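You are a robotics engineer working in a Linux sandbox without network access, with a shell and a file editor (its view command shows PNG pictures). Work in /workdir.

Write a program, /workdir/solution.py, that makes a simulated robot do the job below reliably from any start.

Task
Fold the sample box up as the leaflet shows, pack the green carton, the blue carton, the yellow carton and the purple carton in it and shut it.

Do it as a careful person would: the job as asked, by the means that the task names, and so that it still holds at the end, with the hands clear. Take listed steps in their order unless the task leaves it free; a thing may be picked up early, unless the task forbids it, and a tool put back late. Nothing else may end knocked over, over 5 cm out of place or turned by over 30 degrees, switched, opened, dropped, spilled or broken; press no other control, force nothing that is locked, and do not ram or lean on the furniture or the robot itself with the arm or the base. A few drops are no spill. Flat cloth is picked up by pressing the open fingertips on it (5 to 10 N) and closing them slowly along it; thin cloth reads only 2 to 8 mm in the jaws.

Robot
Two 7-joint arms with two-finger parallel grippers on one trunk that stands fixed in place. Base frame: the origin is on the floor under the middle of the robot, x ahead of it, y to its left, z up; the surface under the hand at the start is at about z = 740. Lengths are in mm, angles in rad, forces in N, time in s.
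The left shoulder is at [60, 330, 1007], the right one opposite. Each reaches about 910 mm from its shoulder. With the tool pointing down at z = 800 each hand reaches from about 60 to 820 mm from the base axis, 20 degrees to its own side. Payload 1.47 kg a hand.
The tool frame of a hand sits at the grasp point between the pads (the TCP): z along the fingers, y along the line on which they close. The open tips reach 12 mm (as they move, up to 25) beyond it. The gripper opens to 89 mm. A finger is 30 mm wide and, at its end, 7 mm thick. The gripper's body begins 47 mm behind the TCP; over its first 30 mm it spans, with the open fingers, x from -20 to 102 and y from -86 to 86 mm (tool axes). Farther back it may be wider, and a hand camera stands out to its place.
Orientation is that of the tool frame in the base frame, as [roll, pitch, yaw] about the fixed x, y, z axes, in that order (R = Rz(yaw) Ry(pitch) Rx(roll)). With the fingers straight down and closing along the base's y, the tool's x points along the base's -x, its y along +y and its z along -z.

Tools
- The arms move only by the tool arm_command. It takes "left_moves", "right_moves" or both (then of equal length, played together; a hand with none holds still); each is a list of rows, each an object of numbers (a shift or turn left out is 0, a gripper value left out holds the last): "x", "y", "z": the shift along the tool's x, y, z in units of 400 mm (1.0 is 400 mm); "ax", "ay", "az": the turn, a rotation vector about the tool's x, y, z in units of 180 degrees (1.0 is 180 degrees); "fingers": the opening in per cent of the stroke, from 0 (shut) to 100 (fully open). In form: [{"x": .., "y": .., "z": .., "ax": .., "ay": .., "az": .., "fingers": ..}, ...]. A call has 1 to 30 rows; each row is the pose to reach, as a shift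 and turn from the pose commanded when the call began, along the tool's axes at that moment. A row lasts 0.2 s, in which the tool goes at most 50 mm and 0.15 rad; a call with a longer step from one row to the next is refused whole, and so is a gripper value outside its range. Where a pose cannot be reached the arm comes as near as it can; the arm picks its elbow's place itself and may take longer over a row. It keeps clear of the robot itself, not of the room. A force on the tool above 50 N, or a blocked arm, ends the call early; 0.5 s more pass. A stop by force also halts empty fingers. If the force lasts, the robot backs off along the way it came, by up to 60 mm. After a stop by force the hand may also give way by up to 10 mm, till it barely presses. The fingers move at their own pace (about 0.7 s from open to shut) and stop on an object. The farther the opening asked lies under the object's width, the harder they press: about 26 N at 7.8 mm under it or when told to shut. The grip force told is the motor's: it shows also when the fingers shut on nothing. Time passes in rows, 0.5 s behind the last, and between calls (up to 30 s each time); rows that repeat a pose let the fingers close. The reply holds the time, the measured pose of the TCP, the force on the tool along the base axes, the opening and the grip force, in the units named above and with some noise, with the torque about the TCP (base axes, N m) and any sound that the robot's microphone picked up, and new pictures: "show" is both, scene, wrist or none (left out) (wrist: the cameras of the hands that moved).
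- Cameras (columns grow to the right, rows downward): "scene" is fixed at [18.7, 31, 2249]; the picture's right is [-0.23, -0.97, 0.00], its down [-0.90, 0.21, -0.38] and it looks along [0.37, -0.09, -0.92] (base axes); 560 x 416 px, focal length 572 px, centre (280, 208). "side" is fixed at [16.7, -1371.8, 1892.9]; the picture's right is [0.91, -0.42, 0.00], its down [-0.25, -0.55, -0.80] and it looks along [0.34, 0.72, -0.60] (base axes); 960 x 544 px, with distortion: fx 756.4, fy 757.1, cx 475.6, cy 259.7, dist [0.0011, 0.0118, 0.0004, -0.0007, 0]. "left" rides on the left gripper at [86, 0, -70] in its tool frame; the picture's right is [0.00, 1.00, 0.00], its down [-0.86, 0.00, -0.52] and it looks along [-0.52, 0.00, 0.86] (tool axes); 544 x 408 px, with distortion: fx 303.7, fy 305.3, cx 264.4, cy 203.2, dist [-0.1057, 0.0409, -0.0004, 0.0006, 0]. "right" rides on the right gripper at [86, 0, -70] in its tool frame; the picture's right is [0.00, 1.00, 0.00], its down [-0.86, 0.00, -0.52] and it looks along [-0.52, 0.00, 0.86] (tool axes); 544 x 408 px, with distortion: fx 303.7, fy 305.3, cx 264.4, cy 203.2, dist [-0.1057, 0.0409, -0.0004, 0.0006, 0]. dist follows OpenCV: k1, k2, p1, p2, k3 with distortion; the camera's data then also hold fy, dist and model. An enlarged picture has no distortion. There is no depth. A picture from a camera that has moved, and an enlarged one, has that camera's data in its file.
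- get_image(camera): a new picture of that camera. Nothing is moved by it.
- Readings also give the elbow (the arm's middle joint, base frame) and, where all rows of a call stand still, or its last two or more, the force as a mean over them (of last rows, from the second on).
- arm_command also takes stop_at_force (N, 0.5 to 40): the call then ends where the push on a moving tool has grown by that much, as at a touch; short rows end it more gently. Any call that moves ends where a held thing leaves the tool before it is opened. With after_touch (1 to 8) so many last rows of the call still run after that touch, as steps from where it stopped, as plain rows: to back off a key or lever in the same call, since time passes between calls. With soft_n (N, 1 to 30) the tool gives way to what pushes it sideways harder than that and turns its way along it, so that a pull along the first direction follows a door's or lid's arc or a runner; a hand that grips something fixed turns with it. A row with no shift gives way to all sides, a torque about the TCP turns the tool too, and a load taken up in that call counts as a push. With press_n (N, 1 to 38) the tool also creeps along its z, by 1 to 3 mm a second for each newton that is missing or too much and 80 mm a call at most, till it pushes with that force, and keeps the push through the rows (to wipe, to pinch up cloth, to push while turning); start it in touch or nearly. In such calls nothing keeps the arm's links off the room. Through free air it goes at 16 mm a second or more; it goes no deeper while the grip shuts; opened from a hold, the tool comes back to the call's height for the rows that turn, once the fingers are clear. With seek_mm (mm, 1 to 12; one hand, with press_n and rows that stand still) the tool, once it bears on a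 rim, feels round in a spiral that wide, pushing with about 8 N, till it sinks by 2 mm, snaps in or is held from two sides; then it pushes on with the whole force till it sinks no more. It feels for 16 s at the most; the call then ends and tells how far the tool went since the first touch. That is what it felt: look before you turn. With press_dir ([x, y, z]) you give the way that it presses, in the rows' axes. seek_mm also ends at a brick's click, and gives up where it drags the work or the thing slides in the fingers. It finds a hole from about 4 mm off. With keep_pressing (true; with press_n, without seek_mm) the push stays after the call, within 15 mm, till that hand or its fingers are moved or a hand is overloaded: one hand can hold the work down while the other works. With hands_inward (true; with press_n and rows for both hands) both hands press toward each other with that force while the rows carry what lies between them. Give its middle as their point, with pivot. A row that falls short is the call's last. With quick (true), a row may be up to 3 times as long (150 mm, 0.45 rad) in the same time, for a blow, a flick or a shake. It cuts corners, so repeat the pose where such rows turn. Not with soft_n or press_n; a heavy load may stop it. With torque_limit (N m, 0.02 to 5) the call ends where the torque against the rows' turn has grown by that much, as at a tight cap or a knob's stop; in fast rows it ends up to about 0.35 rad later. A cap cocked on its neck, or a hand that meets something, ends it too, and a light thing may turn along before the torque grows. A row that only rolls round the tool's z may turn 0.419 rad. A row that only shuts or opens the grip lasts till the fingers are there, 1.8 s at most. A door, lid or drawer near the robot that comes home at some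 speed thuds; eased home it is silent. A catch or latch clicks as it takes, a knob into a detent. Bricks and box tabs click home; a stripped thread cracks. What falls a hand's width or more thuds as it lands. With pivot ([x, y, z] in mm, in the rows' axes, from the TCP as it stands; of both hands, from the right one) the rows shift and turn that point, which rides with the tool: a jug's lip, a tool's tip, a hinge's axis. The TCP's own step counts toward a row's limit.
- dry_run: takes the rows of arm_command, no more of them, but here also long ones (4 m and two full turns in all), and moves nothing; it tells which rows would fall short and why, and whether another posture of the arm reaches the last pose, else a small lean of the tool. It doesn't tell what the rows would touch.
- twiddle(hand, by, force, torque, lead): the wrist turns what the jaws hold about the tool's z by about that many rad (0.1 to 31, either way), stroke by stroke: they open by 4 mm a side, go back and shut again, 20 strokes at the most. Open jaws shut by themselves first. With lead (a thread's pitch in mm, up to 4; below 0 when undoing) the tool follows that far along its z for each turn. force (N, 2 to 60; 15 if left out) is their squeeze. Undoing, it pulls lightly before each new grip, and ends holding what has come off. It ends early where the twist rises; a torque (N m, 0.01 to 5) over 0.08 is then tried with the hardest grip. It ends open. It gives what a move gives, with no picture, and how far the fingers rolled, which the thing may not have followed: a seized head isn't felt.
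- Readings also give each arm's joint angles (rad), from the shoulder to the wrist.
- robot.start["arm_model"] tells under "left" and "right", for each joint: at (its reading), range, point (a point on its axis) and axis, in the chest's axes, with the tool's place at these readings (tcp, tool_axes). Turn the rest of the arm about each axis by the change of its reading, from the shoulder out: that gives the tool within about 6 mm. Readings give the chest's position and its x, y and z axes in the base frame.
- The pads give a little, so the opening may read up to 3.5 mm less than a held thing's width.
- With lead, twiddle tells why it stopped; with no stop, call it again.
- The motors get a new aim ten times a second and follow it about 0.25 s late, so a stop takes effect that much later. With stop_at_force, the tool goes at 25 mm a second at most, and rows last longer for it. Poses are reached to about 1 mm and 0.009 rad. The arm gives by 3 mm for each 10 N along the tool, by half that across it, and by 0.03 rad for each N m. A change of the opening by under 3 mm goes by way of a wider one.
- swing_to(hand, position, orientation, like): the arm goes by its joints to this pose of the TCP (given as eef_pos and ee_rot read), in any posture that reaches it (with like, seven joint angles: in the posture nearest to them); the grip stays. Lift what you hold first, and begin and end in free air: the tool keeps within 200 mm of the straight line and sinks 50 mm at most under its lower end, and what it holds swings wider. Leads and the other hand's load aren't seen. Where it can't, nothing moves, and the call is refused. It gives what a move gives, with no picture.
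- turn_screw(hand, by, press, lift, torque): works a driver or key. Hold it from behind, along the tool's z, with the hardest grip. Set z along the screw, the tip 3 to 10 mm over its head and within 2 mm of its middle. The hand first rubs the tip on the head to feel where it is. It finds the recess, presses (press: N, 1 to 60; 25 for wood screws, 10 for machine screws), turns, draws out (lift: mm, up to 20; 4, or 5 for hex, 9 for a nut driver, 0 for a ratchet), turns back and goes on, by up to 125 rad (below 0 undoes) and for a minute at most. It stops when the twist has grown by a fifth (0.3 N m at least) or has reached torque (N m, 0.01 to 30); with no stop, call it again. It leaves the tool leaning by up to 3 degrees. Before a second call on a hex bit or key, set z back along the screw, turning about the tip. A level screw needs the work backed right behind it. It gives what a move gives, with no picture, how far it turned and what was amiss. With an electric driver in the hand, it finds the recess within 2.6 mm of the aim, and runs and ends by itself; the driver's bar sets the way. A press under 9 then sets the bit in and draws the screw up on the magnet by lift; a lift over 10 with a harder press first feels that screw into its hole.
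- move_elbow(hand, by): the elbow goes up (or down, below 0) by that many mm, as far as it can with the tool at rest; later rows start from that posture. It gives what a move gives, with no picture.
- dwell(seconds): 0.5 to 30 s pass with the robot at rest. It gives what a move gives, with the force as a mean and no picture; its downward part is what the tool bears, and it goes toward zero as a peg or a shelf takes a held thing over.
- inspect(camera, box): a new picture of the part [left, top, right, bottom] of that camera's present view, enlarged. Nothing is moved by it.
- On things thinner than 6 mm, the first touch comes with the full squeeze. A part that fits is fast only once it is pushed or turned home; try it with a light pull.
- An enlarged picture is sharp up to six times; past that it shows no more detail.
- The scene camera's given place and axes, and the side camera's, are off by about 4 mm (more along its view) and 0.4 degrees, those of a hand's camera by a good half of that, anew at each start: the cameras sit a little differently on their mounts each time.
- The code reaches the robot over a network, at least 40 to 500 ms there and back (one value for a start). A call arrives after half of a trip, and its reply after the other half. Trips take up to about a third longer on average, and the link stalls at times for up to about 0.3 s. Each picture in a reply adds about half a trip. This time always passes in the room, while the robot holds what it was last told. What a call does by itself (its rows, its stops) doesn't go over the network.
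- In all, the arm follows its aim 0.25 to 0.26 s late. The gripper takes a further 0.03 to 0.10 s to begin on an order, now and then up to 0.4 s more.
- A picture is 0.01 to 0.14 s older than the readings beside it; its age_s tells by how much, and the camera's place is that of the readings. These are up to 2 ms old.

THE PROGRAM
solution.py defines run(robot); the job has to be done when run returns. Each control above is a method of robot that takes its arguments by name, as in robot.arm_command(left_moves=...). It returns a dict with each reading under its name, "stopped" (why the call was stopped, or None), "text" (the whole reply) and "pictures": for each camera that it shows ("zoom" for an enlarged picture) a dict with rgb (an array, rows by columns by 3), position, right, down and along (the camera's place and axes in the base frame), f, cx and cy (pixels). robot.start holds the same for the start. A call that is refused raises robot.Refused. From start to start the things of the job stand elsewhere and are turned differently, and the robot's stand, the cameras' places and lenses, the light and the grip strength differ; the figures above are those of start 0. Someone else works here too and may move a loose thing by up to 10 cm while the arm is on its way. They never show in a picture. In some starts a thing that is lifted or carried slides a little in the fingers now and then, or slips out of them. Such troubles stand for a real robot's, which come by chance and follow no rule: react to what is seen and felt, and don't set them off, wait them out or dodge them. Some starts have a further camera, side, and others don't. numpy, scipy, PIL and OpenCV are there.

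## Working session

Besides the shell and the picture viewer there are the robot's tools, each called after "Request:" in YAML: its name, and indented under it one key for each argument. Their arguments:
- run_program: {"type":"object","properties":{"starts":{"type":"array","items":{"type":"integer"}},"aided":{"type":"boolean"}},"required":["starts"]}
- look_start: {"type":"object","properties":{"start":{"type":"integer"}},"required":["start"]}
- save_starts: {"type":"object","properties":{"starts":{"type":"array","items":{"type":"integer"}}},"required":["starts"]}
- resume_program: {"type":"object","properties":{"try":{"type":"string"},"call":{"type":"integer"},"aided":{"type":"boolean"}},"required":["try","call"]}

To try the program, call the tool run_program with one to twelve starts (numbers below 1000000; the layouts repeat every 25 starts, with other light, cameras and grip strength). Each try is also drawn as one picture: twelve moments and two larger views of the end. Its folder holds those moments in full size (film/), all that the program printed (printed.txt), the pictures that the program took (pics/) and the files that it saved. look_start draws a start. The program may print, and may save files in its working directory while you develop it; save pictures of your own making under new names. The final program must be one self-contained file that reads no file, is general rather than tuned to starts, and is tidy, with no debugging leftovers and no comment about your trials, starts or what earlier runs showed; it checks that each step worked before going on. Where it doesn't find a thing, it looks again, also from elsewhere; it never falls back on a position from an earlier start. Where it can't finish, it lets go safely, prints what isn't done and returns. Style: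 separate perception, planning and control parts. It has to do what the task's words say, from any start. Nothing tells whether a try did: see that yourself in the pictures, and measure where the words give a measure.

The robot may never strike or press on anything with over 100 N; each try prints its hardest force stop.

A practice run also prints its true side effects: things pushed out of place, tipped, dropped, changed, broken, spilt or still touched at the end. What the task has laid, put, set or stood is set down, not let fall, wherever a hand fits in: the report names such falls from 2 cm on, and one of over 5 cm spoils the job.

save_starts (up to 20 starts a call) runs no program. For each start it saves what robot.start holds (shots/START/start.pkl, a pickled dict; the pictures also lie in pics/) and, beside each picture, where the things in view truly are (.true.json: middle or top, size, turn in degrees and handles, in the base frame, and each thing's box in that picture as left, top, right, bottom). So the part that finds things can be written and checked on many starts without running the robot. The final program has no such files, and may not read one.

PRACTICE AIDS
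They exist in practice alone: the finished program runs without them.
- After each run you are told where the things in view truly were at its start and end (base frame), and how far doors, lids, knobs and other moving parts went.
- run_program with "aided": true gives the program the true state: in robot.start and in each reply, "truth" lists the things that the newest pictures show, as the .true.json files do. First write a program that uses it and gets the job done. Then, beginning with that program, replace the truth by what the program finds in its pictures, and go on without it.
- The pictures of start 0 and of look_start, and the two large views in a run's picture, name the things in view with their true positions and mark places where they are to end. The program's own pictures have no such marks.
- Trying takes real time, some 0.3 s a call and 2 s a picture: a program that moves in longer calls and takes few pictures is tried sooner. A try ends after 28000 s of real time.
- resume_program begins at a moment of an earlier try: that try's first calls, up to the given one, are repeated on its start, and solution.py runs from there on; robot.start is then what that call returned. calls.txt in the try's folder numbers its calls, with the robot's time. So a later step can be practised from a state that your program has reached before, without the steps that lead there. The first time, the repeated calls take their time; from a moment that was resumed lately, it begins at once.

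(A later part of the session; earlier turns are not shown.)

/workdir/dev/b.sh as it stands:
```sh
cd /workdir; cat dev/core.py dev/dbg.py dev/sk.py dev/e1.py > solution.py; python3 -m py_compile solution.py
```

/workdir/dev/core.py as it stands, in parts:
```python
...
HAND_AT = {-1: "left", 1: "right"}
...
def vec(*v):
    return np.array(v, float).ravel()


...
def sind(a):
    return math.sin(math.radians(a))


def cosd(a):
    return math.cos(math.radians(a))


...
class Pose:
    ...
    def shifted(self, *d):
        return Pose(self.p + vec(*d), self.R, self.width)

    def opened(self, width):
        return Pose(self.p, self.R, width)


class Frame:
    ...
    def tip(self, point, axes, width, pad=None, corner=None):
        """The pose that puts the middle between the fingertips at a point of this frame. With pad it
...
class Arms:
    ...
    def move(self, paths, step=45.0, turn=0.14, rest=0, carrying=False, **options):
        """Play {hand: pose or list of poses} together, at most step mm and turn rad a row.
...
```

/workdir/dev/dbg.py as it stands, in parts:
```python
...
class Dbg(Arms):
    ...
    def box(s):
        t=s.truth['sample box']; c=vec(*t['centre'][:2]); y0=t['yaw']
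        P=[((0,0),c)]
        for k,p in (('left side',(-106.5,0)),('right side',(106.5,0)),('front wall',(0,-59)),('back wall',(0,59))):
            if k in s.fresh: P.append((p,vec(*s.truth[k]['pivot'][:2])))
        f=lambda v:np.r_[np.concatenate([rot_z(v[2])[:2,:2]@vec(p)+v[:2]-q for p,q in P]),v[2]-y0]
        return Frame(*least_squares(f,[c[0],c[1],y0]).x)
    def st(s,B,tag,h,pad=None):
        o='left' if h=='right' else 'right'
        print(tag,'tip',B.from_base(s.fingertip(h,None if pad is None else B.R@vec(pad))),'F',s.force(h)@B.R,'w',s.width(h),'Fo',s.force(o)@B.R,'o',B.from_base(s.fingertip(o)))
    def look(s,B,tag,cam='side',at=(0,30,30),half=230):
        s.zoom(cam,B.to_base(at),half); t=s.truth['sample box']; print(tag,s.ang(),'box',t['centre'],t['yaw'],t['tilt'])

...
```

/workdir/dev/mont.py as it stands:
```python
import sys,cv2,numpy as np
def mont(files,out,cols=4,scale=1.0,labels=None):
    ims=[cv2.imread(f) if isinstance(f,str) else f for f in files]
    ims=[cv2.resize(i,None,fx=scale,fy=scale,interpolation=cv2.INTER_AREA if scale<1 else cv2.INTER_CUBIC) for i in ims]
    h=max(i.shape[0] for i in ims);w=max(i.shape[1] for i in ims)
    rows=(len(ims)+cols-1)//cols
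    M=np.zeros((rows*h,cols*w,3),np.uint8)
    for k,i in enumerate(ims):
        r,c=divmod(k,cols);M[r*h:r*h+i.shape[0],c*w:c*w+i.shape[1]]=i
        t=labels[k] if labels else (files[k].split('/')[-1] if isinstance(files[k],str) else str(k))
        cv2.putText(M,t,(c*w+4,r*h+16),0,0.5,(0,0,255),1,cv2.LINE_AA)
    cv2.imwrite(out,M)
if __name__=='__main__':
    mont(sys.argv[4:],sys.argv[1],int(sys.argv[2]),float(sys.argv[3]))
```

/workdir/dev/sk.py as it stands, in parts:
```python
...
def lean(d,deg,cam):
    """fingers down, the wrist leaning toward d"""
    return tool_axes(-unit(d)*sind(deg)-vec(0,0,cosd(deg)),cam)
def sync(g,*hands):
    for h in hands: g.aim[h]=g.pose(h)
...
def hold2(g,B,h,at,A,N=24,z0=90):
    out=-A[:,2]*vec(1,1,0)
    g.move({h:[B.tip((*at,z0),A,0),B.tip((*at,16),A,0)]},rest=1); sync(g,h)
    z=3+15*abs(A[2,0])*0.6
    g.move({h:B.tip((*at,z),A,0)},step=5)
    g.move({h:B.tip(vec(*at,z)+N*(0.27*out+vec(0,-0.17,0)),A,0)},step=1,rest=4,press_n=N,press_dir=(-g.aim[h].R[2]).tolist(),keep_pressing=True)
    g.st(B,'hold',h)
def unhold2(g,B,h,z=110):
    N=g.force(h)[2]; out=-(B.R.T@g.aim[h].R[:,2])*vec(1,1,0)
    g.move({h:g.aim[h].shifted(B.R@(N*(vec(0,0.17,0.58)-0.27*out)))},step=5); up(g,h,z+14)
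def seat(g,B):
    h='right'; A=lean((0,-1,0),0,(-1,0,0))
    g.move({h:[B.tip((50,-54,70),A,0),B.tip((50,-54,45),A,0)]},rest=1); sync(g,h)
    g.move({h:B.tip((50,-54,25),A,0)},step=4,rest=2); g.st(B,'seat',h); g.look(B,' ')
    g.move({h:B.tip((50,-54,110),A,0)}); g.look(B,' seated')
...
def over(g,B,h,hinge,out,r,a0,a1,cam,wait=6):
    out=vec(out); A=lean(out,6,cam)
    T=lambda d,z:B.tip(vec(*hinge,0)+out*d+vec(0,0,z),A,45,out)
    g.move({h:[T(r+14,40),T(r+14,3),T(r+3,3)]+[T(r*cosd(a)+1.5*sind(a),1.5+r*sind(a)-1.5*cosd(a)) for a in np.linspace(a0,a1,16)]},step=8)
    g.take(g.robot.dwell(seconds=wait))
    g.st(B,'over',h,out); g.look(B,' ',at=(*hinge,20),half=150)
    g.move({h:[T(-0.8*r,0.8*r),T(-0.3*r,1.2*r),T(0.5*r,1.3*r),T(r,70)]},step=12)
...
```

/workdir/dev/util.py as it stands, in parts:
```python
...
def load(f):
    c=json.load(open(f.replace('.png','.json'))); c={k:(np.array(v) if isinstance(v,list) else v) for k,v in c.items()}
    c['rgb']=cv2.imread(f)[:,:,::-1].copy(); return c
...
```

```bash
cd /workdir; cat dev/sk.py; cat dev/e1.py
```

```text
def home(g):
    for h in HANDS:
        g.swing(h,Pose((400,-SIGN[h]*330,950),tool_axes((0,0,-1),(1,0,0))))
def lean(d,deg,cam):
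    """fingers down, the wrist leaning toward d"""
    return tool_axes(-unit(d)*sind(deg)-vec(0,0,cosd(deg)),cam)
def sync(g,*hands):
    for h in hands: g.aim[h]=g.pose(h)
def up(g,h,z=100):
    p=g.aim[h]; g.move({h:p.shifted(0,0,TABLE_Z+z-p.p[2])},rest=1); sync(g,h)
def hold(g,B,s,at,deg=22,cam=(0,1,0),N=24):
    h=HAND_AT[s]; A=lean((s,0,0),deg,cam)
    g.move({h:[B.tip((at[0],at[1],90),A,0),B.tip((at[0],at[1],12),A,0)]},rest=1); sync(g,h)
    g.move({h:B.tip((at[0],at[1],3),A,0)},step=5)
    g.move({h:B.tip((at[0]+s*0.1*N,at[1]-0.2*N,3),A,0)},step=1,rest=4,press_n=N,press_dir=(-g.aim[h].R[2]).tolist(),keep_pressing=True)
    g.st(B,'hold',h)
def blend(A,B,k):
    c=(1-k)*A.to_base((0,47,0))+k*B.to_base((0,47,0)); return centred(c,A.yaw+k*wrap(B.yaw-A.yaw))
def centred(c,yaw):
    o=vec(c[0],c[1],0)-rot_z(yaw)@vec(0,47,0); return Frame(o[0],o[1],yaw)
def carry(g,B,C,grips):
    """grips: hand->(edge point, outward direction)"""
    ahead=blend(B,C,0.5).R.T@vec(1,0,0)
    def T(F,h,d,z):
        p,out=vec(*grips[h][0],0),vec(*grips[h][1],0); cam=np.cross(out,(0,0,1)); cam*=np.sign(cam@ahead)
        return F.tip(p+out*d+vec(0,0,z),lean(out,4,cam),60,out)
    g.move({h:[T(B,h,12,90),T(B,h,12,8)] for h in grips},rest=1); sync(g,*grips)
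    g.move({h:[T(B,h,12,0),T(B,h,-6,0)] for h in grips},step=4,rest=1)
    for h in grips: g.st(B,'squeeze',h,(*grips[h][1],0))
    g.move({h:[T(blend(B,C,k),h,-6,2) for k in np.linspace(0,1,13)]+[T(C,h,-6,0.5)] for h in grips},step=20)
    for h in grips: g.st(C,'there',h,(*grips[h][1],0))
    g.move({h:[T(C,h,1,0.5),T(C,h,10,1),T(C,h,10,90)] for h in grips},step=25)
    g.pic('scene'); t=g.truth['sample box']; print('want',C.x,C.y,C.yaw,'got',t['centre'],t['yaw'])
def side(g,B,s,final=176):
    h=HAND_AT[s]; A=lean((s,0,0),6,(0,1,0)); w=45
    T=lambda x,z:B.tip((s*x,0,z),A,w,(s,0,0))
    g.move({h:[T(150,80),T(150,8)]},rest=1); sync(g,h)
    g.move({h:[T(150,-0.3),T(130,-0.3)]},step=4,rest=1)
    g.st(B,'edge',h,(s,0,0))
    g.move({h:[T(130-35*(1-cosd(a)),35*sind(a)-3*sind(a)**2) for a in range(4,57,4)]},step=4)
    g.st(B,'lift',h,(s,0,0))
    g.move({h:[T(135,27),T(148,22),T(148,3),T(138,3)]+[T(106.5+29*cosd(a)+1.5*sind(a),1.5+29*sind(a)-1.5*cosd(a)) for a in np.linspace(22,final,16)]},step=8)
    g.take(g.robot.dwell(seconds=6))
    g.st(B,'over',h,(s,0,0)); g.look(B,' ',at=(s*100,0,20),half=120)
    g.move({h:[T(84,22),T(100,31),T(120,32),T(125,60)]},step=12)
def ear(g,B,s,e,gap=11):
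    h=HAND_AT[s]; A=lean((s,0,0),0,(0,1,0)); z=9
    T=lambda x,y,z=z,w=32:B.tip((s*x,e*y,z),A,w,(-s,0,0))
    g.move({h:[T(158,90,60),T(158,90)]},step=25)
    g.move({h:[T(125,95),T(105,95),T(92,88),T(82,76),T(77,66),T(77,26)]},step=9)
    g.st(B,'ear',h,(-s,0,0))
    while g.move({h:[T(109-w,26,z,w) for w in np.linspace(32,gap,5)[1:]]},rest=2): sync(g,h)
    g.st(B,'pinch',h,(-s,0,0))
    g.look(B,'  ear in',at=(s*100,e*40,20),half=120)
    g.move({h:[T(109-w,26,z,w) for w in np.linspace(gap,32,5)[1:]]+[T(77,26,60)]},step=15)
def unhold(g,B,s,N=24,z=110):
    h=HAND_AT[s]; p=g.aim[h].shifted(B.R@vec(-s*0.1*N,0.2*N,0.58*N))
    g.move({h:p},step=5); up(g,h,z+14)
def front1(g,B,X=58):
    h='right'
    def T(y,z,deg=15): return B.tip((X,y,z),lean((0,-1,0),deg,(0,1,0)),0,corner=(0,1,0))
    g.move({h:[T(-155,90),T(-155,20)]},rest=1); sync(g,h)
    for path in ([T(-146,-18),T(-131,-18)],[T(-129,-4),T(-126,9),T(-121,20),T(-113,31),T(-102,41),T(-88,49),T(-74,55,10),T(-58,59,5)],
                 [T(-45,58,0),T(-35,51,0)],[T(-29,43,0),T(-27,37,0)]):
        g.move({h:path},step=7,rest=1)
        g.st(B,'raise',h); g.look(B,'  ',at=(0,-60,25),half=160)
    g.move({h:[T(-30,50,0),T(-45,66,0),T(-75,72,0),T(-90,100,0)]},step=15)
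    g.look(B,'  rest',at=(0,-60,25),half=160)
def front2(g,B,X=50):
    h='right'
    def T(y,z,w=50,deg=28): return B.tip((X,y,z),lean((0,-1,0),deg,(-1,0,0)),w,(0,1,0))
    g.move({'left':g.aim['left'].shifted(B.R@vec(-1,3,0))},step=1,rest=4,press_n=36,press_dir=(-g.aim['left'].R[2]).tolist(),keep_pressing=True)
    g.move({h:[T(-100,110),T(-100,62)]},rest=1); sync(g,h)
    for path in ([T(-75,66),T(-56,66),T(-40,60),T(-29,50),T(-24,38,46,22),T(-24,29,44,10),T(-26,20,44,-2),T(-30,11,42,-15),T(-35,5,38,-15)],[T(-58,9,0,-15)],[T(-62,10,0,-15)],[T(-66,11,0,-15)],[T(-70,12,0,-15)],[T(-56,9,0,0)]):
        g.move({h:path},step=5,rest=2)
        g.st(B,'roll',h,(0,1,0)); print(g.reading['right_grip_force']); g.look(B,'  ',at=(0,-60,25),half=160)
    g.move({h:[T(-45,10,22,0),T(-45,70,22,0)]},step=15)
    g.look(B,'  done',at=(0,-50,20),half=160)
def hold2(g,B,h,at,A,N=24,z0=90):
    out=-A[:,2]*vec(1,1,0)
    g.move({h:[B.tip((*at,z0),A,0),B.tip((*at,16),A,0)]},rest=1); sync(g,h)
    z=3+15*abs(A[2,0])*0.6
    g.move({h:B.tip((*at,z),A,0)},step=5)
    g.move({h:B.tip(vec(*at,z)+N*(0.27*out+vec(0,-0.17,0)),A,0)},step=1,rest=4,press_n=N,press_dir=(-g.aim[h].R[2]).tolist(),keep_pressing=True)
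    g.st(B,'hold',h)
def unhold2(g,B,h,z=110):
    N=g.force(h)[2]; out=-(B.R.T@g.aim[h].R[:,2])*vec(1,1,0)
    g.move({h:g.aim[h].shifted(B.R@(N*(vec(0,0.17,0.58)-0.27*out)))},step=5); up(g,h,z+14)
def seat(g,B):
    h='right'; A=lean((0,-1,0),0,(-1,0,0))
    g.move({h:[B.tip((50,-54,70),A,0),B.tip((50,-54,45),A,0)]},rest=1); sync(g,h)
    g.move({h:B.tip((50,-54,25),A,0)},step=4,rest=2); g.st(B,'seat',h); g.look(B,' ')
    g.move({h:B.tip((50,-54,110),A,0)}); g.look(B,' seated')
def chain(g,B,X=55):
    h='right'; out=vec(0,1,0)
    def T(a,r,dz=0,w=50,deg=5): return B.tip((X,59+r*cosd(a),r*sind(a)+dz),lean(out,deg,(1,0,0)),w,out)
    g.move({h:[B.tip((X+60,100,120),lean(out,0,(0.5,1,0)),50),T(0,180,90),T(0,180,8)]},rest=1); sync(g,h)
    g.move({h:[T(0,180,-0.3),T(0,162,-0.3)]},step=4,rest=1); g.st(B,'edge',h,out)
    g.move({h:[T(a,162+a/20,a/12) for a in np.linspace(0,36,10)[1:]]},step=8,rest=1); g.st(B,'lift',h,out); g.look(B,' ',at=(0,120,40))
    g.move({h:[T(32,185),T(15,195),T(5,190)]},step=25); g.look(B,' rest',at=(0,120,40))
    g.move({h:[T(a,168,-18,deg=5*(1-a/100)) for a in np.linspace(12,99,12)]},step=15,rest=1); g.st(B,'up',h,out); g.look(B,' ',at=(0,100,80))
def flap1(g,B,X=55):
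    h='right'
    def T(a,lam,w=0):
        A=lean((0,-1,0),lam,(1,0,0)); return B.tip(vec(X,59+142.5*cosd(a),1.5+142.5*sind(a))-7*A[:,2],A,w)
    g.move({h:[T(99+8,0,40),T(99+4,0,20),T(99,0,0)]},rest=3); g.st(B,'pinch',h); g.look(B,' ',at=(0,100,80))
    g.move({h:[T(a,25*(1-a/99)) for a in np.linspace(99,50,6)[1:]]},step=15,rest=1); g.st(B,'half',h); g.look(B,' ',at=(0,100,80))
    g.move({h:[T(a,25*(1-a/99)) for a in np.linspace(50,0,6)[1:]]},step=15,rest=1); g.st(B,'down',h); g.look(B,' ',at=(0,130,30))
def over(g,B,h,hinge,out,r,a0,a1,cam,wait=6):
    out=vec(out); A=lean(out,6,cam)
    T=lambda d,z:B.tip(vec(*hinge,0)+out*d+vec(0,0,z),A,45,out)
    g.move({h:[T(r+14,40),T(r+14,3),T(r+3,3)]+[T(r*cosd(a)+1.5*sind(a),1.5+r*sind(a)-1.5*cosd(a)) for a in np.linspace(a0,a1,16)]},step=8)
    g.take(g.robot.dwell(seconds=wait))
    g.st(B,'over',h,out); g.look(B,' ',at=(*hinge,20),half=150)
    g.move({h:[T(-0.8*r,0.8*r),T(-0.3*r,1.2*r),T(0.5*r,1.3*r),T(r,70)]},step=12)
def pry(g,B,h,hinge,out,L,cam,push=11.5):
    out=vec(out); A=lean(out,6,cam)
    T=lambda d,z:B.tip(vec(*hinge,0)+out*d+vec(0,0,z),A,45,out)
    g.move({h:[T(L+9,80),T(L+9,8)]},rest=1); sync(g,h)
    g.move({h:[T(L+9,-0.3),T(L-push,-0.3)]},step=4,rest=1)
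    g.st(B,'edge',h,out)
    g.move({h:[T(L*cosd(a)-push,L*sind(a)-3*sind(a)**2) for a in range(4,57,4)]},step=4)
    g.st(B,'lift',h,out)
    g.move({h:[T(L-6,0.77*L)]},step=8)
def wing(g,B,s,final=170):
    h=HAND_AT[s]
    pry(g,B,h,(s*102,155),(s,0,0),27,(0,1,0),12.5)
    over(g,B,h,(s*102,155),(s,0,0),22,22,final,(0,1,0))

def run(robot):
    g=Dbg(robot); B=g.box()
    seat(g,B)
    g.move({'right':B.tip((150,0,110),lean((1,0,0),0,(0,1,0)),50)})
    unhold2(g,B,'left'); AL=lean((-1,0,0),12,(-1,0,0))
    hold2(g,B,'left',(-45,-20),AL); g.look(B,'held'); B=g.box()
    chain(g,B); flap1(g,B)
    unhold2(g,B,'left'); g.look(B,'free',at=(0,100,30))
    hold2(g,B,'left',(-45,145),AL,34,110); g.look(B,'held',at=(0,100,30))
    p=g.aim['right']; g.move({'right':[p.opened(20),p.opened(20),p.opened(20).shifted(0,0,50)]},step=15)
    over(g,B,'right',(55,202.1),(0,1,0),22,40,190,(1,0,0)); g.look(B,'flap',at=(0,100,30))
    wing(g,B,1); g.look(B,'wing',at=(0,100,30))
```

View /workdir/start0/pics/000_side.png

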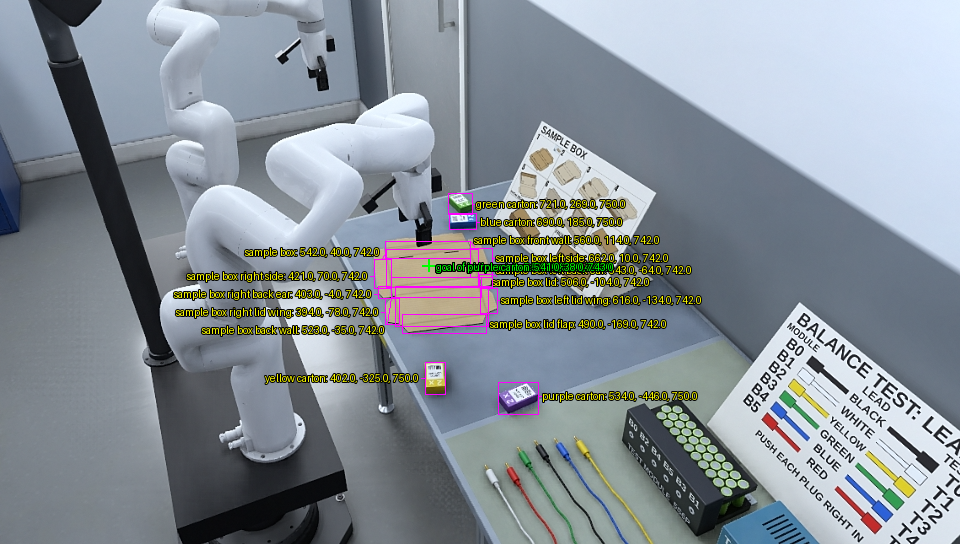

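```bash
cd /workdir; ls runs/024_start0 runs/024_start0/pics runs/024_start0/film; cat runs/024_start0/printed.txt | cut -c1-220; tail -50 runs/024_start0/calls.txt | cut -c1-100
```

```text
runs/024_start0:
calls.txt
film
film.png
pics
printed.txt
solution.py

runs/024_start0/film:
00_162s.png
01_175s.png
02_185s.png
03_196s.png
04_208s.png
05_223s.png
06_223s.png
07_237s.png
08_251s.png
09_264s.png
10_284s.png
11_287s.png

runs/024_start0/pics:
127_zoom.json
127_zoom.png
130_side.json
130_side.png
131_zoom.json
131_zoom.png
133_zoom.json
133_zoom.png
141_zoom.json
141_zoom.png
146_zoom.json
146_zoom.png
148_zoom.json
148_zoom.png
151_zoom.json
151_zoom.png
153_zoom.json
153_zoom.png
155_zoom.json
155_zoom.png
157_zoom.json
157_zoom.png
160_zoom.json
160_zoom.png
165_zoom.json
165_zoom.png
170_zoom.json
170_zoom.png
172_zoom.json
172_zoom.png
181_zoom.json
181_zoom.png
183_zoom.json
183_zoom.png
   ! heard: click, click
seat tip [ 50.  -52.9  36.9] F [ 9.5 -9.2 30. ] w 0.0 Fo [-1.2 -4.  36.5] o [-34.4  20.3   3.1]
   ! taken
  lbe=94 ls=90 bw=0 wt=93 rfe=91 iw=86 lfe=91 fw=91 rs=90 rbe=93 box [450.0, -21.0, 741.0] -89.0 0
 seated lbe=94 ls=90 bw=0 wt=93 rfe=89 iw=86 lfe=89 fw=89 rbe=93 lid=-0 box [450.0, -21.0, 741.0] -89.0 0
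hold tip [-44.3 -18.7   5.7] F [-4.2 -4.1 24.3] w 0.4 Fo [ 0.5 -1.2 -0.8] o [149.7  -0.2 109.9]
held lbe=94 ls=90 bw=0 wt=93 rfe=89 iw=86 lfe=89 fw=89 rs=90 rbe=93 box [451.0, -21.0, 741.0] -89.0 0
edge tip [ 59.9 226.3   1.1] F [ 3.4  7.7 -0.8] w 51.8 Fo [-2.3 -4.  24.5] o [-44.3 -20.1   5.6]
lift tip [ 56.7 192.1  99. ] F [-0.6  0.6  0.3] w 50.4 Fo [-3.1 -4.3 23.6] o [-44.2 -20.2   5.6]
  lbe=93 ls=90 bw=0 wt=93 iw=86 lfe=89 fw=89 lid=-1 lf=1 rlw=0 box [450.0, -22.0, 741.0] -90.0 0
 rest lbe=93 ls=90 bw=0 wt=93 iw=86 lfe=89 fw=89 lid=-1 lf=1 rlw=0 box [450.0, -22.0, 741.0] -90.0 0
up tip [ 56.3  32.5 147.4] F [-0.8 -0.4 -0.8] w 50.4 Fo [-3.5 -3.4 23.7] o [-44.  -19.9   5.6]
  lbe=93 ls=90 bw=0 wt=93 rfe=89 iw=86 lfe=89 fw=89 rs=90 rbe=93 box [450.0, -22.0, 741.0] -90.0 0
pinch tip [ 56.3  36.1 148.4] F [-0.4 -1.1  0.1] w 0.1 Fo [-1.9 -3.4 23.9] o [-44.  -19.8   5.6]
  lbe=93 ls=90 bw=0 wt=93 rfe=89 iw=86 lfe=89 fw=89 rs=90 rbe=93 box [450.0, -22.0, 741.0] -90.0 0
half tip [ 56.2 148.6 116.6] F [-0.8  0.   0.6] w 0.1 Fo [-1.7 -3.4 22.7] o [-43.9 -19.7   5.6]
  lbe=93 ls=90 bw=0 wt=93 rfe=89 iw=86 lfe=89 fw=89 lid=-1 rlw=0 box [450.0, -22.0, 741.0] -90.0 0
down tip [ 56.1 199.6   8. ] F [ 0.2  0.5 -0.2] w 0.1 Fo [-2.1 -2.3 24.7] o [-43.9 -19.6   5.6]
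  lbe=93 ls=90 bw=0 wt=93 iw=86 lfe=89 fw=89 lid=-1 lf=1 rlw=0 box [450.0, -23.0, 741.0] -90.0 0
free lbe=93 ls=90 bw=0 wt=92 iw=86 lfe=89 fw=89 lid=-1 lf=1 rlw=0 box [450.0, -22.0, 741.0] -90.0 0
hold tip [-43.3 147.4   5.6] F [-3.  -7.3 34.1] w 0.4 Fo [-0.5  0.4  0.7] o [ 56.1 198.7   7.9]
held lbe=93 ls=90 bw=0 lfe=89 rs=90 rbe=93 lid=0 lf=1 rlw=0 llw=0 box [452.0, -23.0, 742.0] -90.0 1
over tip [ 56.3 183.2   2.2] F [1.2 1.  4.7] w 45.4 Fo [-3.9 -6.8 32.7] o [-43.2 147.7   5.6]
  lbe=93 ls=90 bw=0 lfe=89 rs=90 rbe=93 lid=0 lf=1 rlw=0 llw=0 box [452.0, -23.0, 742.0] -90.0 1
flap lbe=93 ls=90 bw=0 iw=86 lfe=89 rbe=93 lid=0 lf=1 rlw=0 llw=0 box [452.0, -23.0, 742.0] -90.0 1
edge tip [133.3 155.8   0.7] F [14.6 -0.9  1.6] w 48.2 Fo [-3.6 -6.5 33.6] o [-43.4 148.    5.3]
lift tip [113.5 156.7  26.7] F [ 7.  -2.7  8.4] w 46.9 Fo [-3.5 -4.5 32.6] o [-43.7 148.2   5.3]
over tip [ 81.3 155.    9.4] F [1.4 1.8 1.4] w 45.1 Fo [-3.9 -5.  32.7] o [-43.7 148.4   5.3]
  lbe=93 ls=90 bw=0 lfe=89 rs=90 rbe=93 lid=0 lf=1 rlw=165 llw=1 box [453.0, -23.0, 742.0] -90.0 1
wing lbe=93 ls=90 bw=0 lfe=89 rs=90 rbe=93 lid=0 lf=1 rlw=97 llw=1 box [453.0, -23.0, 742.0] -90.0 1
97 185.2 s inspect
98 186.8 s arm_command
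99 188.9 s arm_command
100 189.1 s get_image
101 189.3 s inspect
102 190.7 s arm_command
103 190.8 s inspect
104 193.9 s arm_command
105 195.6 s arm_command
106 196.8 s arm_command
107 200.5 s arm_command
108 201.8 s arm_command
109 204.2 s arm_command
110 204.4 s inspect
111 208.2 s arm_command
112 210.6 s arm_command
113 215.1 s arm_command
114 215.2 s inspect
115 217.2 s arm_command
116 217.3 s inspect
117 223.1 s arm_command
118 223.2 s inspect
119 225.2 s arm_command
120 225.4 s inspect
121 228.3 s arm_command
122 228.4 s inspect
123 231.4 s arm_command
124 231.6 s inspect
125 232.9 s arm_command
126 234.2 s arm_command
127 234.3 s inspect
128 237.0 s arm_command
129 238.2 s arm_command
130 241.1 s arm_command
131 241.2 s inspect
132 244.1 s arm_command
133 250.6 s arm_command
134 257.2 s dwell
135 257.4 s inspect
136 260.2 s arm_command
137 260.4 s inspect
138 264.1 s arm_command
139 266.6 s arm_command
140 270.0 s arm_command
141 271.3 s arm_command
142 277.3 s arm_command
143 284.0 s dwell
144 284.2 s inspect
145 286.7 s arm_command
146 286.9 s inspect
```

```bash
cd /workdir; ls runs/003_start5/pics pics; python3 dev/mont.py dev/m1.png 2 0.8 runs/024_start0/pics/133_zoom.png runs/024_start0/pics/141_zoom.png runs/024_start0/pics/181_zoom.png runs/024_start0/pics/183_zoom.png
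```

```text
pics:

runs/003_start5/pics:
000_left.json
000_left.png
000_right.json
000_right.png
000_scene.json
000_scene.png
000_side.json
000_side.png
001_zoom.json
001_zoom.png
002_zoom.json
002_zoom.png
003_zoom.json
003_zoom.png
004_zoom.json
004_zoom.png
005_zoom.json
005_zoom.png
006_zoom.json
006_zoom.png
007_zoom.json
007_zoom.png
```

View /workdir/dev/m1.png

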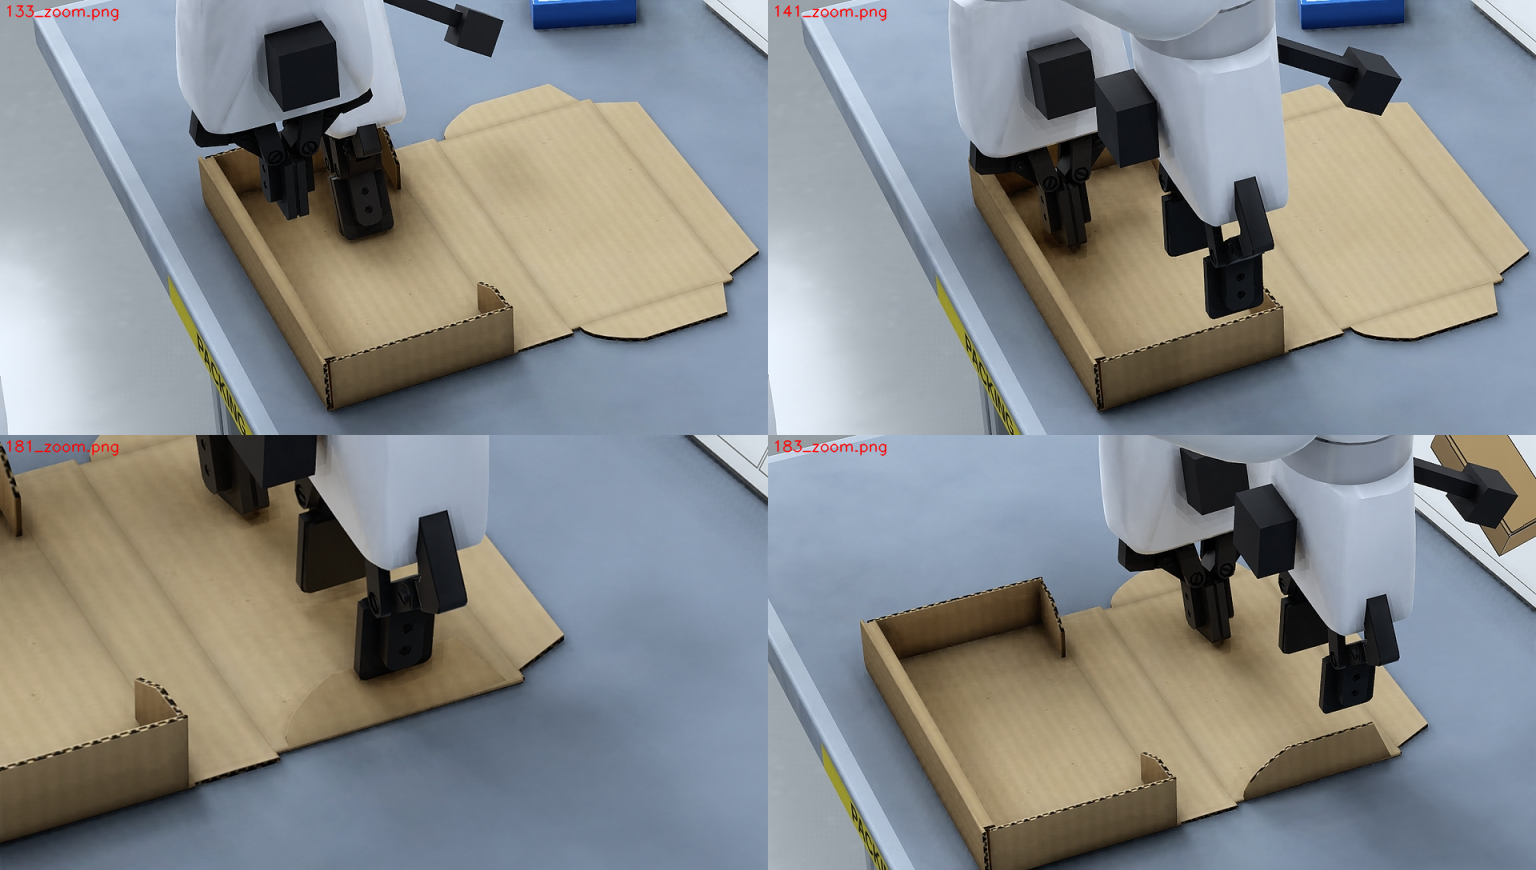

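```bash
cd /workdir; python3 dev/mont.py dev/m1.png 3 0.6 runs/003_start5/pics/00[1-7]_zoom.png; python3 -c "
import json;d=json.load(open('shots/0/pics/000_side.true.json'));
print(type(d))
for t in (d if isinstance(d,list) else d.get('things',d)): print(t)
" | cut -c1-420
```

```text
<class 'dict'>
{'name': 'sample box', 'centre': [542.0, 40.0, 742.0], 'size': [213.0, 118.0, 3.0], 'yaw': 166.0, 'tilt': 0, 'foot_top_z': [740.0, 743.0], 'box': [386, 249, 478, 287]}
{'name': 'green carton', 'centre': [721.0, 269.0, 750.0], 'size': [40.0, 70.0, 21.0], 'yaw': -174.0, 'tilt': 0, 'foot_top_z': [740.0, 761.0], 'box': [448, 193, 472, 214]}
{'name': 'sample box inside', 'top': [541.0, 38.0, 743.0], 'size': [186.0, 81.0], 'yaw': 166.0}
{'name': 'blue carton', 'centre': [690.0, 185.0, 750.0], 'size': [40.0, 70.0, 21.0], 'yaw': -108.0, 'tilt': 0, 'foot_top_z': [740.0, 761.0], 'box': [449, 213, 476, 229]}
{'name': 'yellow carton', 'centre': [402.0, -325.0, 750.0], 'size': [40.0, 70.0, 21.0], 'yaw': 160.0, 'tilt': 0, 'foot_top_z': [740.0, 761.0], 'box': [425, 362, 445, 394]}
{'name': 'purple carton', 'centre': [534.0, -446.0, 750.0], 'size': [40.0, 70.0, 21.0], 'yaw': 95.0, 'tilt': 0, 'foot_top_z': [740.0, 761.0], 'box': [498, 382, 538, 414]}
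{'name': 'sample box lid flap', 'centre': [490.0, -169.0, 742.0], 'handles': [[488.0, -175.0, 742.0]], 'moves': 'turns', 'axis': [-0.97, 0.24, 0.0], 'pivot': [493.0, -156.0, 742.0], 'now': -0.0, 'shut_open': [90.0, 0.0], 'box': [402, 314, 486, 333]}
{'name': 'sample box right lid wing', 'centre': [394.0, -78.0, 742.0], 'handles': [[386.0, -84.0, 742.0]], 'moves': 'turns', 'axis': [0.24, 0.97, 0.0], 'pivot': [407.0, -79.0, 742.0], 'now': 0.0, 'shut_open': [90.0, 0.0], 'box': [385, 298, 399, 324]}
{'name': 'sample box lid', 'centre': [506.0, -104.0, 742.0], 'moves': 'turns', 'axis': [-0.97, 0.24, 0.0], 'pivot': [519.0, -51.0, 741.0], 'now': 0.0, 'shut_open': [90.0, 0.0], 'box': [395, 286, 488, 326]}
{'name': 'sample box back wall', 'centre': [523.0, -35.0, 742.0], 'moves': 'turns', 'axis': [-0.97, 0.24, 0.0], 'pivot': [527.0, -17.0, 742.0], 'now': -0.0, 'shut_open': [90.0, 0.0], 'box': [391, 277, 481, 297]}
{'name': 'sample box right back ear', 'centre': [403.0, -4.0, 742.0], 'handles': [[404.0, -19.0, 742.0]], 'moves': 'turns', 'axis': [-0.97, 0.24, 0.0], 'pivot': [407.0, 16.0, 742.0], 'now': 0.0, 'shut_open': [90.0, 0.0], 'box': [378, 286, 391, 298]}
{'name': 'sample box left lid wing', 'centre': [616.0, -134.0, 742.0], 'handles': [[621.0, -142.0, 742.0]], 'moves': 'turns', 'axis': [-0.24, -0.97, 0.0], 'pivot': [605.0, -129.0, 742.0], 'now': 0.0, 'shut_open': [90.0, 0.0], 'box': [480, 288, 497, 313]}
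{'name': 'sample box left back ear', 'centre': [643.0, -64.0, 742.0], 'handles': [[633.0, -76.0, 742.0]], 'moves': 'turns', 'axis': [-0.97, 0.24, 0.0], 'pivot': [649.0, -44.0, 742.0], 'now': 0.0, 'shut_open': [90.0, 0.0], 'box': [479, 274, 492, 287]}
{'name': 'sample box right side', 'centre': [421.0, 70.0, 742.0], 'moves': 'turns', 'axis': [0.24, 0.97, 0.0], 'pivot': [438.0, 66.0, 742.0], 'now': -0.0, 'shut_open': [90.0, 0.0], 'box': [374, 259, 391, 288]}
{'name': 'sample box left side', 'centre': [662.0, 10.0, 742.0], 'moves': 'turns', 'axis': [-0.24, -0.97, 0.0], 'pivot': [645.0, 14.0, 742.0], 'now': -0.0, 'shut_open': [90.0, 0.0], 'box': [470, 248, 492, 277]}
{'name': 'sample box front wall', 'centre': [560.0, 114.0, 742.0], 'moves': 'turns', 'axis': [0.97, -0.24, 0.0], 'pivot': [556.0, 97.0, 742.0], 'now': -0.0, 'shut_open': [90.0, 0.0], 'box': [385, 241, 470, 258]}
```

View /workdir/dev/m1.png

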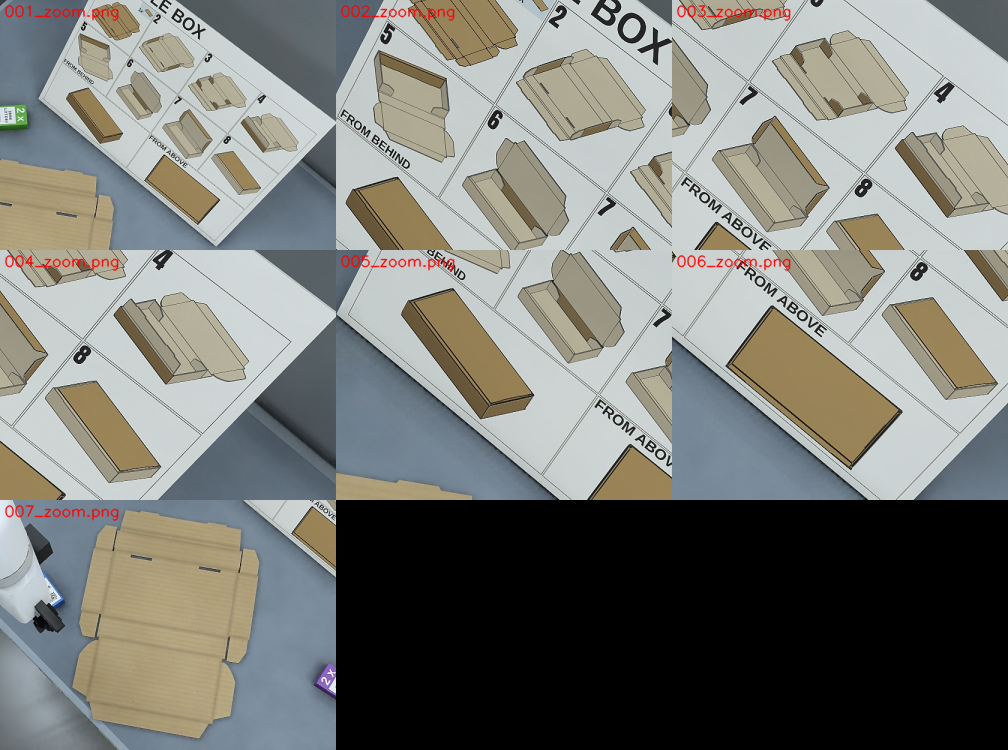

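```bash
cd /workdir
cat >> dev/sk.py <<'E'
def chain2(g,B,s=1,push=9):
    h=HAND_AT[s]; out=vec(s*sind(12),cosd(12),0); cam=vec(s*cosd(12),-sind(12),0); r=134.5
    def T(a,p,dz=0): return B.tip((s*(109.5-0.25*max(p,0)),59+r*cosd(a)-p,r*sind(a)+dz),lean(out,6*(1-a/100),cam),50,out,(-s,0,0))
    g.move({h:[T(0,-9,90),T(0,-9,8)]},rest=1); sync(g,h)
    g.move({h:[T(0,-9,-0.8),T(0,push,-0.8)]},step=4,rest=1); g.st(B,'edge',h,out)
    P=lambda a:T(a,push*(1-a/100),-14*(a/90)**2)
    g.move({h:[P(a) for a in (1,3,6,10,15,20)]},step=13); g.st(B,'lift',h,out); g.look(B,' ',at=(0,120,40))
    g.move({h:[P(a) for a in np.linspace(20,50,6)[1:]]},step=16); g.st(B,'lift',h,out); g.look(B,' ',at=(0,120,40))
    g.move({h:[P(a) for a in np.linspace(50,92,7)[1:]]},step=20); g.st(B,'lift',h,out); g.look(B,' ',at=(0,100,80))
    g.move({h:[P(a) for a in (80,68,56,44,32)]+[P(32).shifted(B.R@vec(s*70,15,0))]},step=35); g.look(B,' rest',at=(0,100,80))
def chain3(g,B,X=55):
    h='right'; out=vec(0,1,0)
    def T(a,r,dz=0,w=50,deg=0): return B.tip((X,59+r*cosd(a),r*sind(a)+dz),lean(out,deg,(1,0,0)),w,out)
    g.move({h:[T(30,185,-18).shifted(B.R@vec(140,0,0)),T(30,185,-18).shifted(B.R@vec(140,0,90)),T(30,185,72),T(30,185,-18)]+[T(a,166,-18) for a in np.linspace(36,95,9)]},step=25,rest=1); g.st(B,'up',h,out); g.look(B,' ',at=(0,100,80))
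E
cat > dev/e1.py <<'E'

def run(robot):
    g=Dbg(robot); B=g.box()
    seat(g,B)
    g.move({'right':B.tip((150,0,110),lean((1,0,0),0,(0,1,0)),50)})
    unhold2(g,B,'left'); AL=lean((-1,0,0),12,(-1,0,0))
    hold2(g,B,'left',(-30,-22),AL,32); g.look(B,'held'); B=g.box()
    chain2(g,B); B=g.box(); chain3(g,B)
E
sh dev/b.sh
```

```text
(no output)
```

Request:
resume_program:
  try: "023_start0"
  call: 97
  aided: true

```text
start 0: the program ran to its end; ended at 227 s after 25 calls; force stops 0; side effects: sb box is still touched; sb box flap is still touched; picture: runs/025_start0/film.png
truly, at the start (base frame, mm): sample box middle [542.0, 40.0, 742.0], turned 166.0 degrees; green carton middle [721.0, 269.0, 750.0], turned -174.0 degrees; sample box inside top [541.0, 38.0, 743.0], turned 166.0 degrees; blue carton middle [690.0, 185.0, 750.0], turned -108.0 degrees; yellow carton middle [402.0, -325.0, 750.0], turned 160.0 degrees; purple carton middle [534.0, -446.0, 750.0], turned 95.0 degrees; sample box lid flap middle [490.0, -169.0, 742.0], turned to -0.0 degrees (shut 90.0, open 0.0); sample box right lid wing middle [394.0, -78.0, 742.0], turned to 0.0 degrees (shut 90.0, open 0.0); sample box lid middle [506.0, -104.0, 742.0], turned to 0.0 degrees (shut 90.0, open 0.0); sample box back wall middle [523.0, -35.0, 742.0], turned to -0.0 degrees (shut 90.0, open 0.0); sample box right back ear middle [403.0, -4.0, 742.0], turned to 0.0 degrees (shut 90.0, open 0.0); sample box left lid wing middle [616.0, -134.0, 742.0], turned to 0.0 degrees (shut 90.0, open 0.0); sample box left back ear middle [643.0, -64.0, 742.0], turned to 0.0 degrees (shut 90.0, open 0.0); sample box right side middle [421.0, 70.0, 742.0], turned to -0.0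 degrees (shut 90.0, open 0.0); sample box left side middle [662.0, 10.0, 742.0], turned to -0.0 degrees (shut 90.0, open 0.0); sample box front wall middle [560.0, 114.0, 742.0], turned to -0.0 degrees (shut 90.0, open 0.0)
truly, at the end (base frame, mm): sample box middle [450.0, -23.0, 741.0], turned -90.0 degrees; green carton middle [721.0, 269.0, 750.0], turned -174.0 degrees; sample box inside top [452.0, -23.0, 743.0], turned -90.0 degrees; blue carton middle [690.0, 185.0, 750.0], turned -108.0 degrees; yellow carton middle [402.0, -325.0, 750.0], turned 160.0 degrees; purple carton middle [534.0, -446.0, 750.0], turned 95.0 degrees; sample box inner wall middle [398.0, -23.0, 759.0], turned to 86.3 degrees (shut 90.0, open 0.0); sample box wall top middle [394.0, -23.0, 776.0], turned to 92.5 degrees (shut 90.0, open 0.0); sample box front wall middle [391.0, -23.0, 759.0], turned to 89.1 degrees (shut 90.0, open 0.0); sample box lid flap middle [494.0, -23.0, 884.0], turned to 0.2 degrees (shut 90.0, open 0.0); sample box left side middle [451.0, 83.0, 759.0], turned to 90.3 degrees (shut 90.0, open 0.0); sample box left back ear middle [505.0, 63.0, 759.0], turned to 93.4 degrees (shut 90.0, open 0.0); sample box back wall middle [521.0, -24.0, 755.0], turned to 49.9 degrees (shut 90.0, open 0.0); sample box lid middle [515.0, -24.0, 820.0], turned to 58.1 degrees (shut 90.0, open 0.0); sample box right lid wing middle [514.0, -138.0, 822.0], turned to 1.2 degrees (shut 90.0, open 0.0); sample box left lid wing middle [515.0, 91.0, 822.0], turned to 0.0 degrees (shut 90.0, open 0.0)
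truly, parts that move: sample box lid flap turns from 90 (shut) to 0 (open) degrees: -0 at the start, -0 to 0.2 on the way, 0.2 at the end; sample box right lid wing turns from 90 (shut) to 0 (open) degrees: 0 at the start, 0 to 1.9 on the way, 1.2 at the end; sample box lid turns from 90 (shut) to 0 (open) degrees: 0 at the start, -0.1 to 65.3 on the way, 58.1 at the end; sample box back wall turns from 90 (shut) to 0 (open) degrees: -0 at the start, -0 to 50 on the way, 49.9 at the end; sample box right back ear turns from 90 (shut) to 0 (open) degrees: 0 at the start, 0 to 93.2 on the way, 93.2 at the end; sample box left lid wing turns from 90 (shut) to 0 (open) degrees: 0 at the start, 0 to 0 on the way, 0 at the end; sample box left back ear turns from 90 (shut) to 0 (open) degrees: 0 at the start, 0 to 93.5 on the way, 93.4 at the end; sample box right side turns from 90 (shut) to 0 (open) degrees: -0 at the start, -0 to 90.3 on the way, 90.3 at the end
   ! heard: click, click
seat tip [ 50.  -52.9  36.9] F [ 9.5 -9.2 30. ] w 0.0 Fo [-1.2 -4.  36.5] o [-34.4  20.3   3.1]
   ! taken
  lbe=94 ls=90 bw=0 wt=93 iw=86 fw=91 rs=90 rbe=93 lid=-0 llw=-0 box [450.0, -21.0, 741.0] -89.0 0
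 seated lbe=94 ls=90 bw=0 wt=93 rfe=89 iw=86 fw=89 rs=90 rbe=93 lid=-0 box [450.0, -21.0, 741.0] -89.0 0
hold tip [-30.2 -19.9   5.4] F [-7.7 -5.  32.9] w 0.4 Fo [ 0.5 -0.2 -0.2] o [149.4  -0.6 109.6]
held lbe=94 ls=90 bw=0 wt=93 rfe=89 iw=86 fw=89 rs=90 rbe=93 lid=-0 box [451.0, -21.0, 741.0] -89.0 0
edge tip [126.3 186.9   1. ] F [3.7 7.7 0.1] w 51.9 Fo [-6.2 -5.1 33.2] o [-29.9 -21.6   5.4]
lift tip [126.7 177.9  45.8] F [2.8 6.5 1. ] w 51.4 Fo [-4.8 -5.8 33.5] o [-29.8 -21.6   5.4]
  lbe=93 ls=90 bw=12 wt=93 rfe=89 iw=86 fw=89 rbe=93 lid=11 rlw=1 box [450.0, -23.0, 741.0] -90.0 0
lift tip [126.2 140.8 100.5] F [2.2 4.2 2.5] w 51.5 Fo [-5.1 -4.9 31.7] o [-29.8 -21.6   5.4]
  lbe=93 ls=90 bw=38 wt=93 rfe=89 iw=86 fw=89 rbe=93 rlw=1 lf=-0 box [450.0, -23.0, 741.0] -90.0 0
lift tip [124.7  51.5 119.6] F [1.  0.6 2.9] w 50.9 Fo [-4.  -4.7 32.6] o [-29.7 -21.5   5.4]
  lbe=93 ls=90 bw=40 wt=93 iw=86 fw=89 rs=90 lid=65 rlw=2 lf=-0 box [450.0, -23.0, 741.0] -90.0 0
 rest lbe=93 ls=90 bw=14 wt=93 iw=86 fw=89 rs=90 rbe=93 lid=21 rlw=1 box [450.0, -23.0, 741.0] -90.0 0
up tip [ 55.3  43.5 146.5] F [-1.4  0.7  0.2] w 50.2 Fo [-3.5 -2.9 31.1] o [-30.6 -20.7   5.4]
  lbe=93 ls=90 bw=50 wt=92 iw=86 fw=89 lid=58 llw=0 rlw=1 lf=0 box [450.0, -23.0, 741.0] -90.0 0
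```

```bash
cd /workdir
python3 - <<'E'
s=open('dev/sk.py').read()
s=s[:s.index('def chain2')]
s+='''def chain2(g,B,s=1,push=9):
    h=HAND_AT[s]; out=vec(s*sind(12),cosd(12),0); cam=vec(s*cosd(12),-sind(12),0); r=134.5
    def Q(x,y,z,deg=0): return B.tip((s*x,y,z),lean(out,deg,cam),50,out,(-s,0,0))
    def T(a,p,dz=0): return Q(109.5-0.25*max(p,0),59+r*cosd(a)-p,r*sind(a)+dz,6*(1-a/50))
    g.move({h:[T(0,-9,90),T(0,-9,8)]},rest=1); sync(g,h)
    g.move({h:[T(0,-9,-0.8),T(0,push,-0.8)]},step=4,rest=1); g.st(B,'edge',h,out)
    P=lambda a:T(a,push*(1-a/100),-14*(a/90)**2)
    g.move({h:[P(a) for a in (1,3,6,10,15,20,26,32,38,44,50)]},step=16)
    g.move({h:[Q(111,120,97),Q(113,100,90),Q(113,80,80),Q(113,65,75),Q(113,52,72)]},step=15,rest=5); g.st(B,'lift',h,out); g.look(B,' ',at=(0,100,80))
    g.move({h:[Q(113,80,75),Q(113,130,65),Q(165,140,65)]},step=35); g.look(B,' rest',at=(0,100,80))
def chain3(g,B,X=55):
    h='right'; out=vec(0,1,0)
    def T(y,z,x=X,w=60): return B.tip((x,y,z),lean(out,0,(1,0,0)),w,out)
    g.move({h:[T(185,110,180),T(185,175,180),T(185,175),T(185,110),T(140,122),T(110,135),T(85,143),T(66,146)]},step=30,rest=1); g.st(B,'up',h,out); g.look(B,' ',at=(0,100,80))
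def flap1(g,B,X=55):
    h='right'
    def T(a,lam,w=0):
        A=lean((0,-1,0),lam,(1,0,0)); r=141-3*sind(a); return B.tip(vec(X,59+r*cosd(a),1.5+r*sind(a))-6*A[:,2],A,w)
    g.move({h:[T(88,0,w).shifted(B.R@vec(0,-w/2,0)) for w in (45,30,15,0)]},rest=3); g.st(B,'pinch',h); g.look(B,' ',at=(0,100,80))
    g.move({h:[T(a,25*(1-a/88)) for a in np.linspace(88,44,6)[1:]]},step=25,rest=1); g.st(B,'half',h); g.look(B,' ',at=(0,100,80))
    g.move({h:[T(a,25*(1-a/88)) for a in np.linspace(44,0,6)[1:]]},step=25,rest=1); g.st(B,'down',h); g.look(B,' ',at=(0,130,30))
'''
open('dev/sk.py','w').write(s)
E
cat > dev/e1.py <<'E'

def run(robot):
    g=Dbg(robot); B=g.box()
    seat(g,B)
    g.move({'right':B.tip((150,0,110),lean((1,0,0),0,(0,1,0)),50)})
    unhold2(g,B,'left'); AL=lean((-1,0,0),12,(-1,0,0))
    hold2(g,B,'left',(-30,-22),AL,32); g.look(B,'held'); B=g.box()
    chain2(g,B); B=g.box(); chain3(g,B); flap1(g,B)
    unhold2(g,B,'left',150); g.look(B,'free',at=(0,100,30))
    hold2(g,B,'left',(-45,145),AL,34,150); g.look(B,'held',at=(0,100,30))
    p=g.aim['right']; g.move({'right':[p.opened(20),p.opened(20),p.opened(20).shifted(0,0,50)]},step=15); g.look(B,'flap',at=(0,100,30))
    over(g,B,'right',(55,202.1),(0,1,0),22,40,190,(1,0,0)); g.look(B,'flap',at=(0,100,30))
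E
sh dev/b.sh
```

```text
(no output)
```

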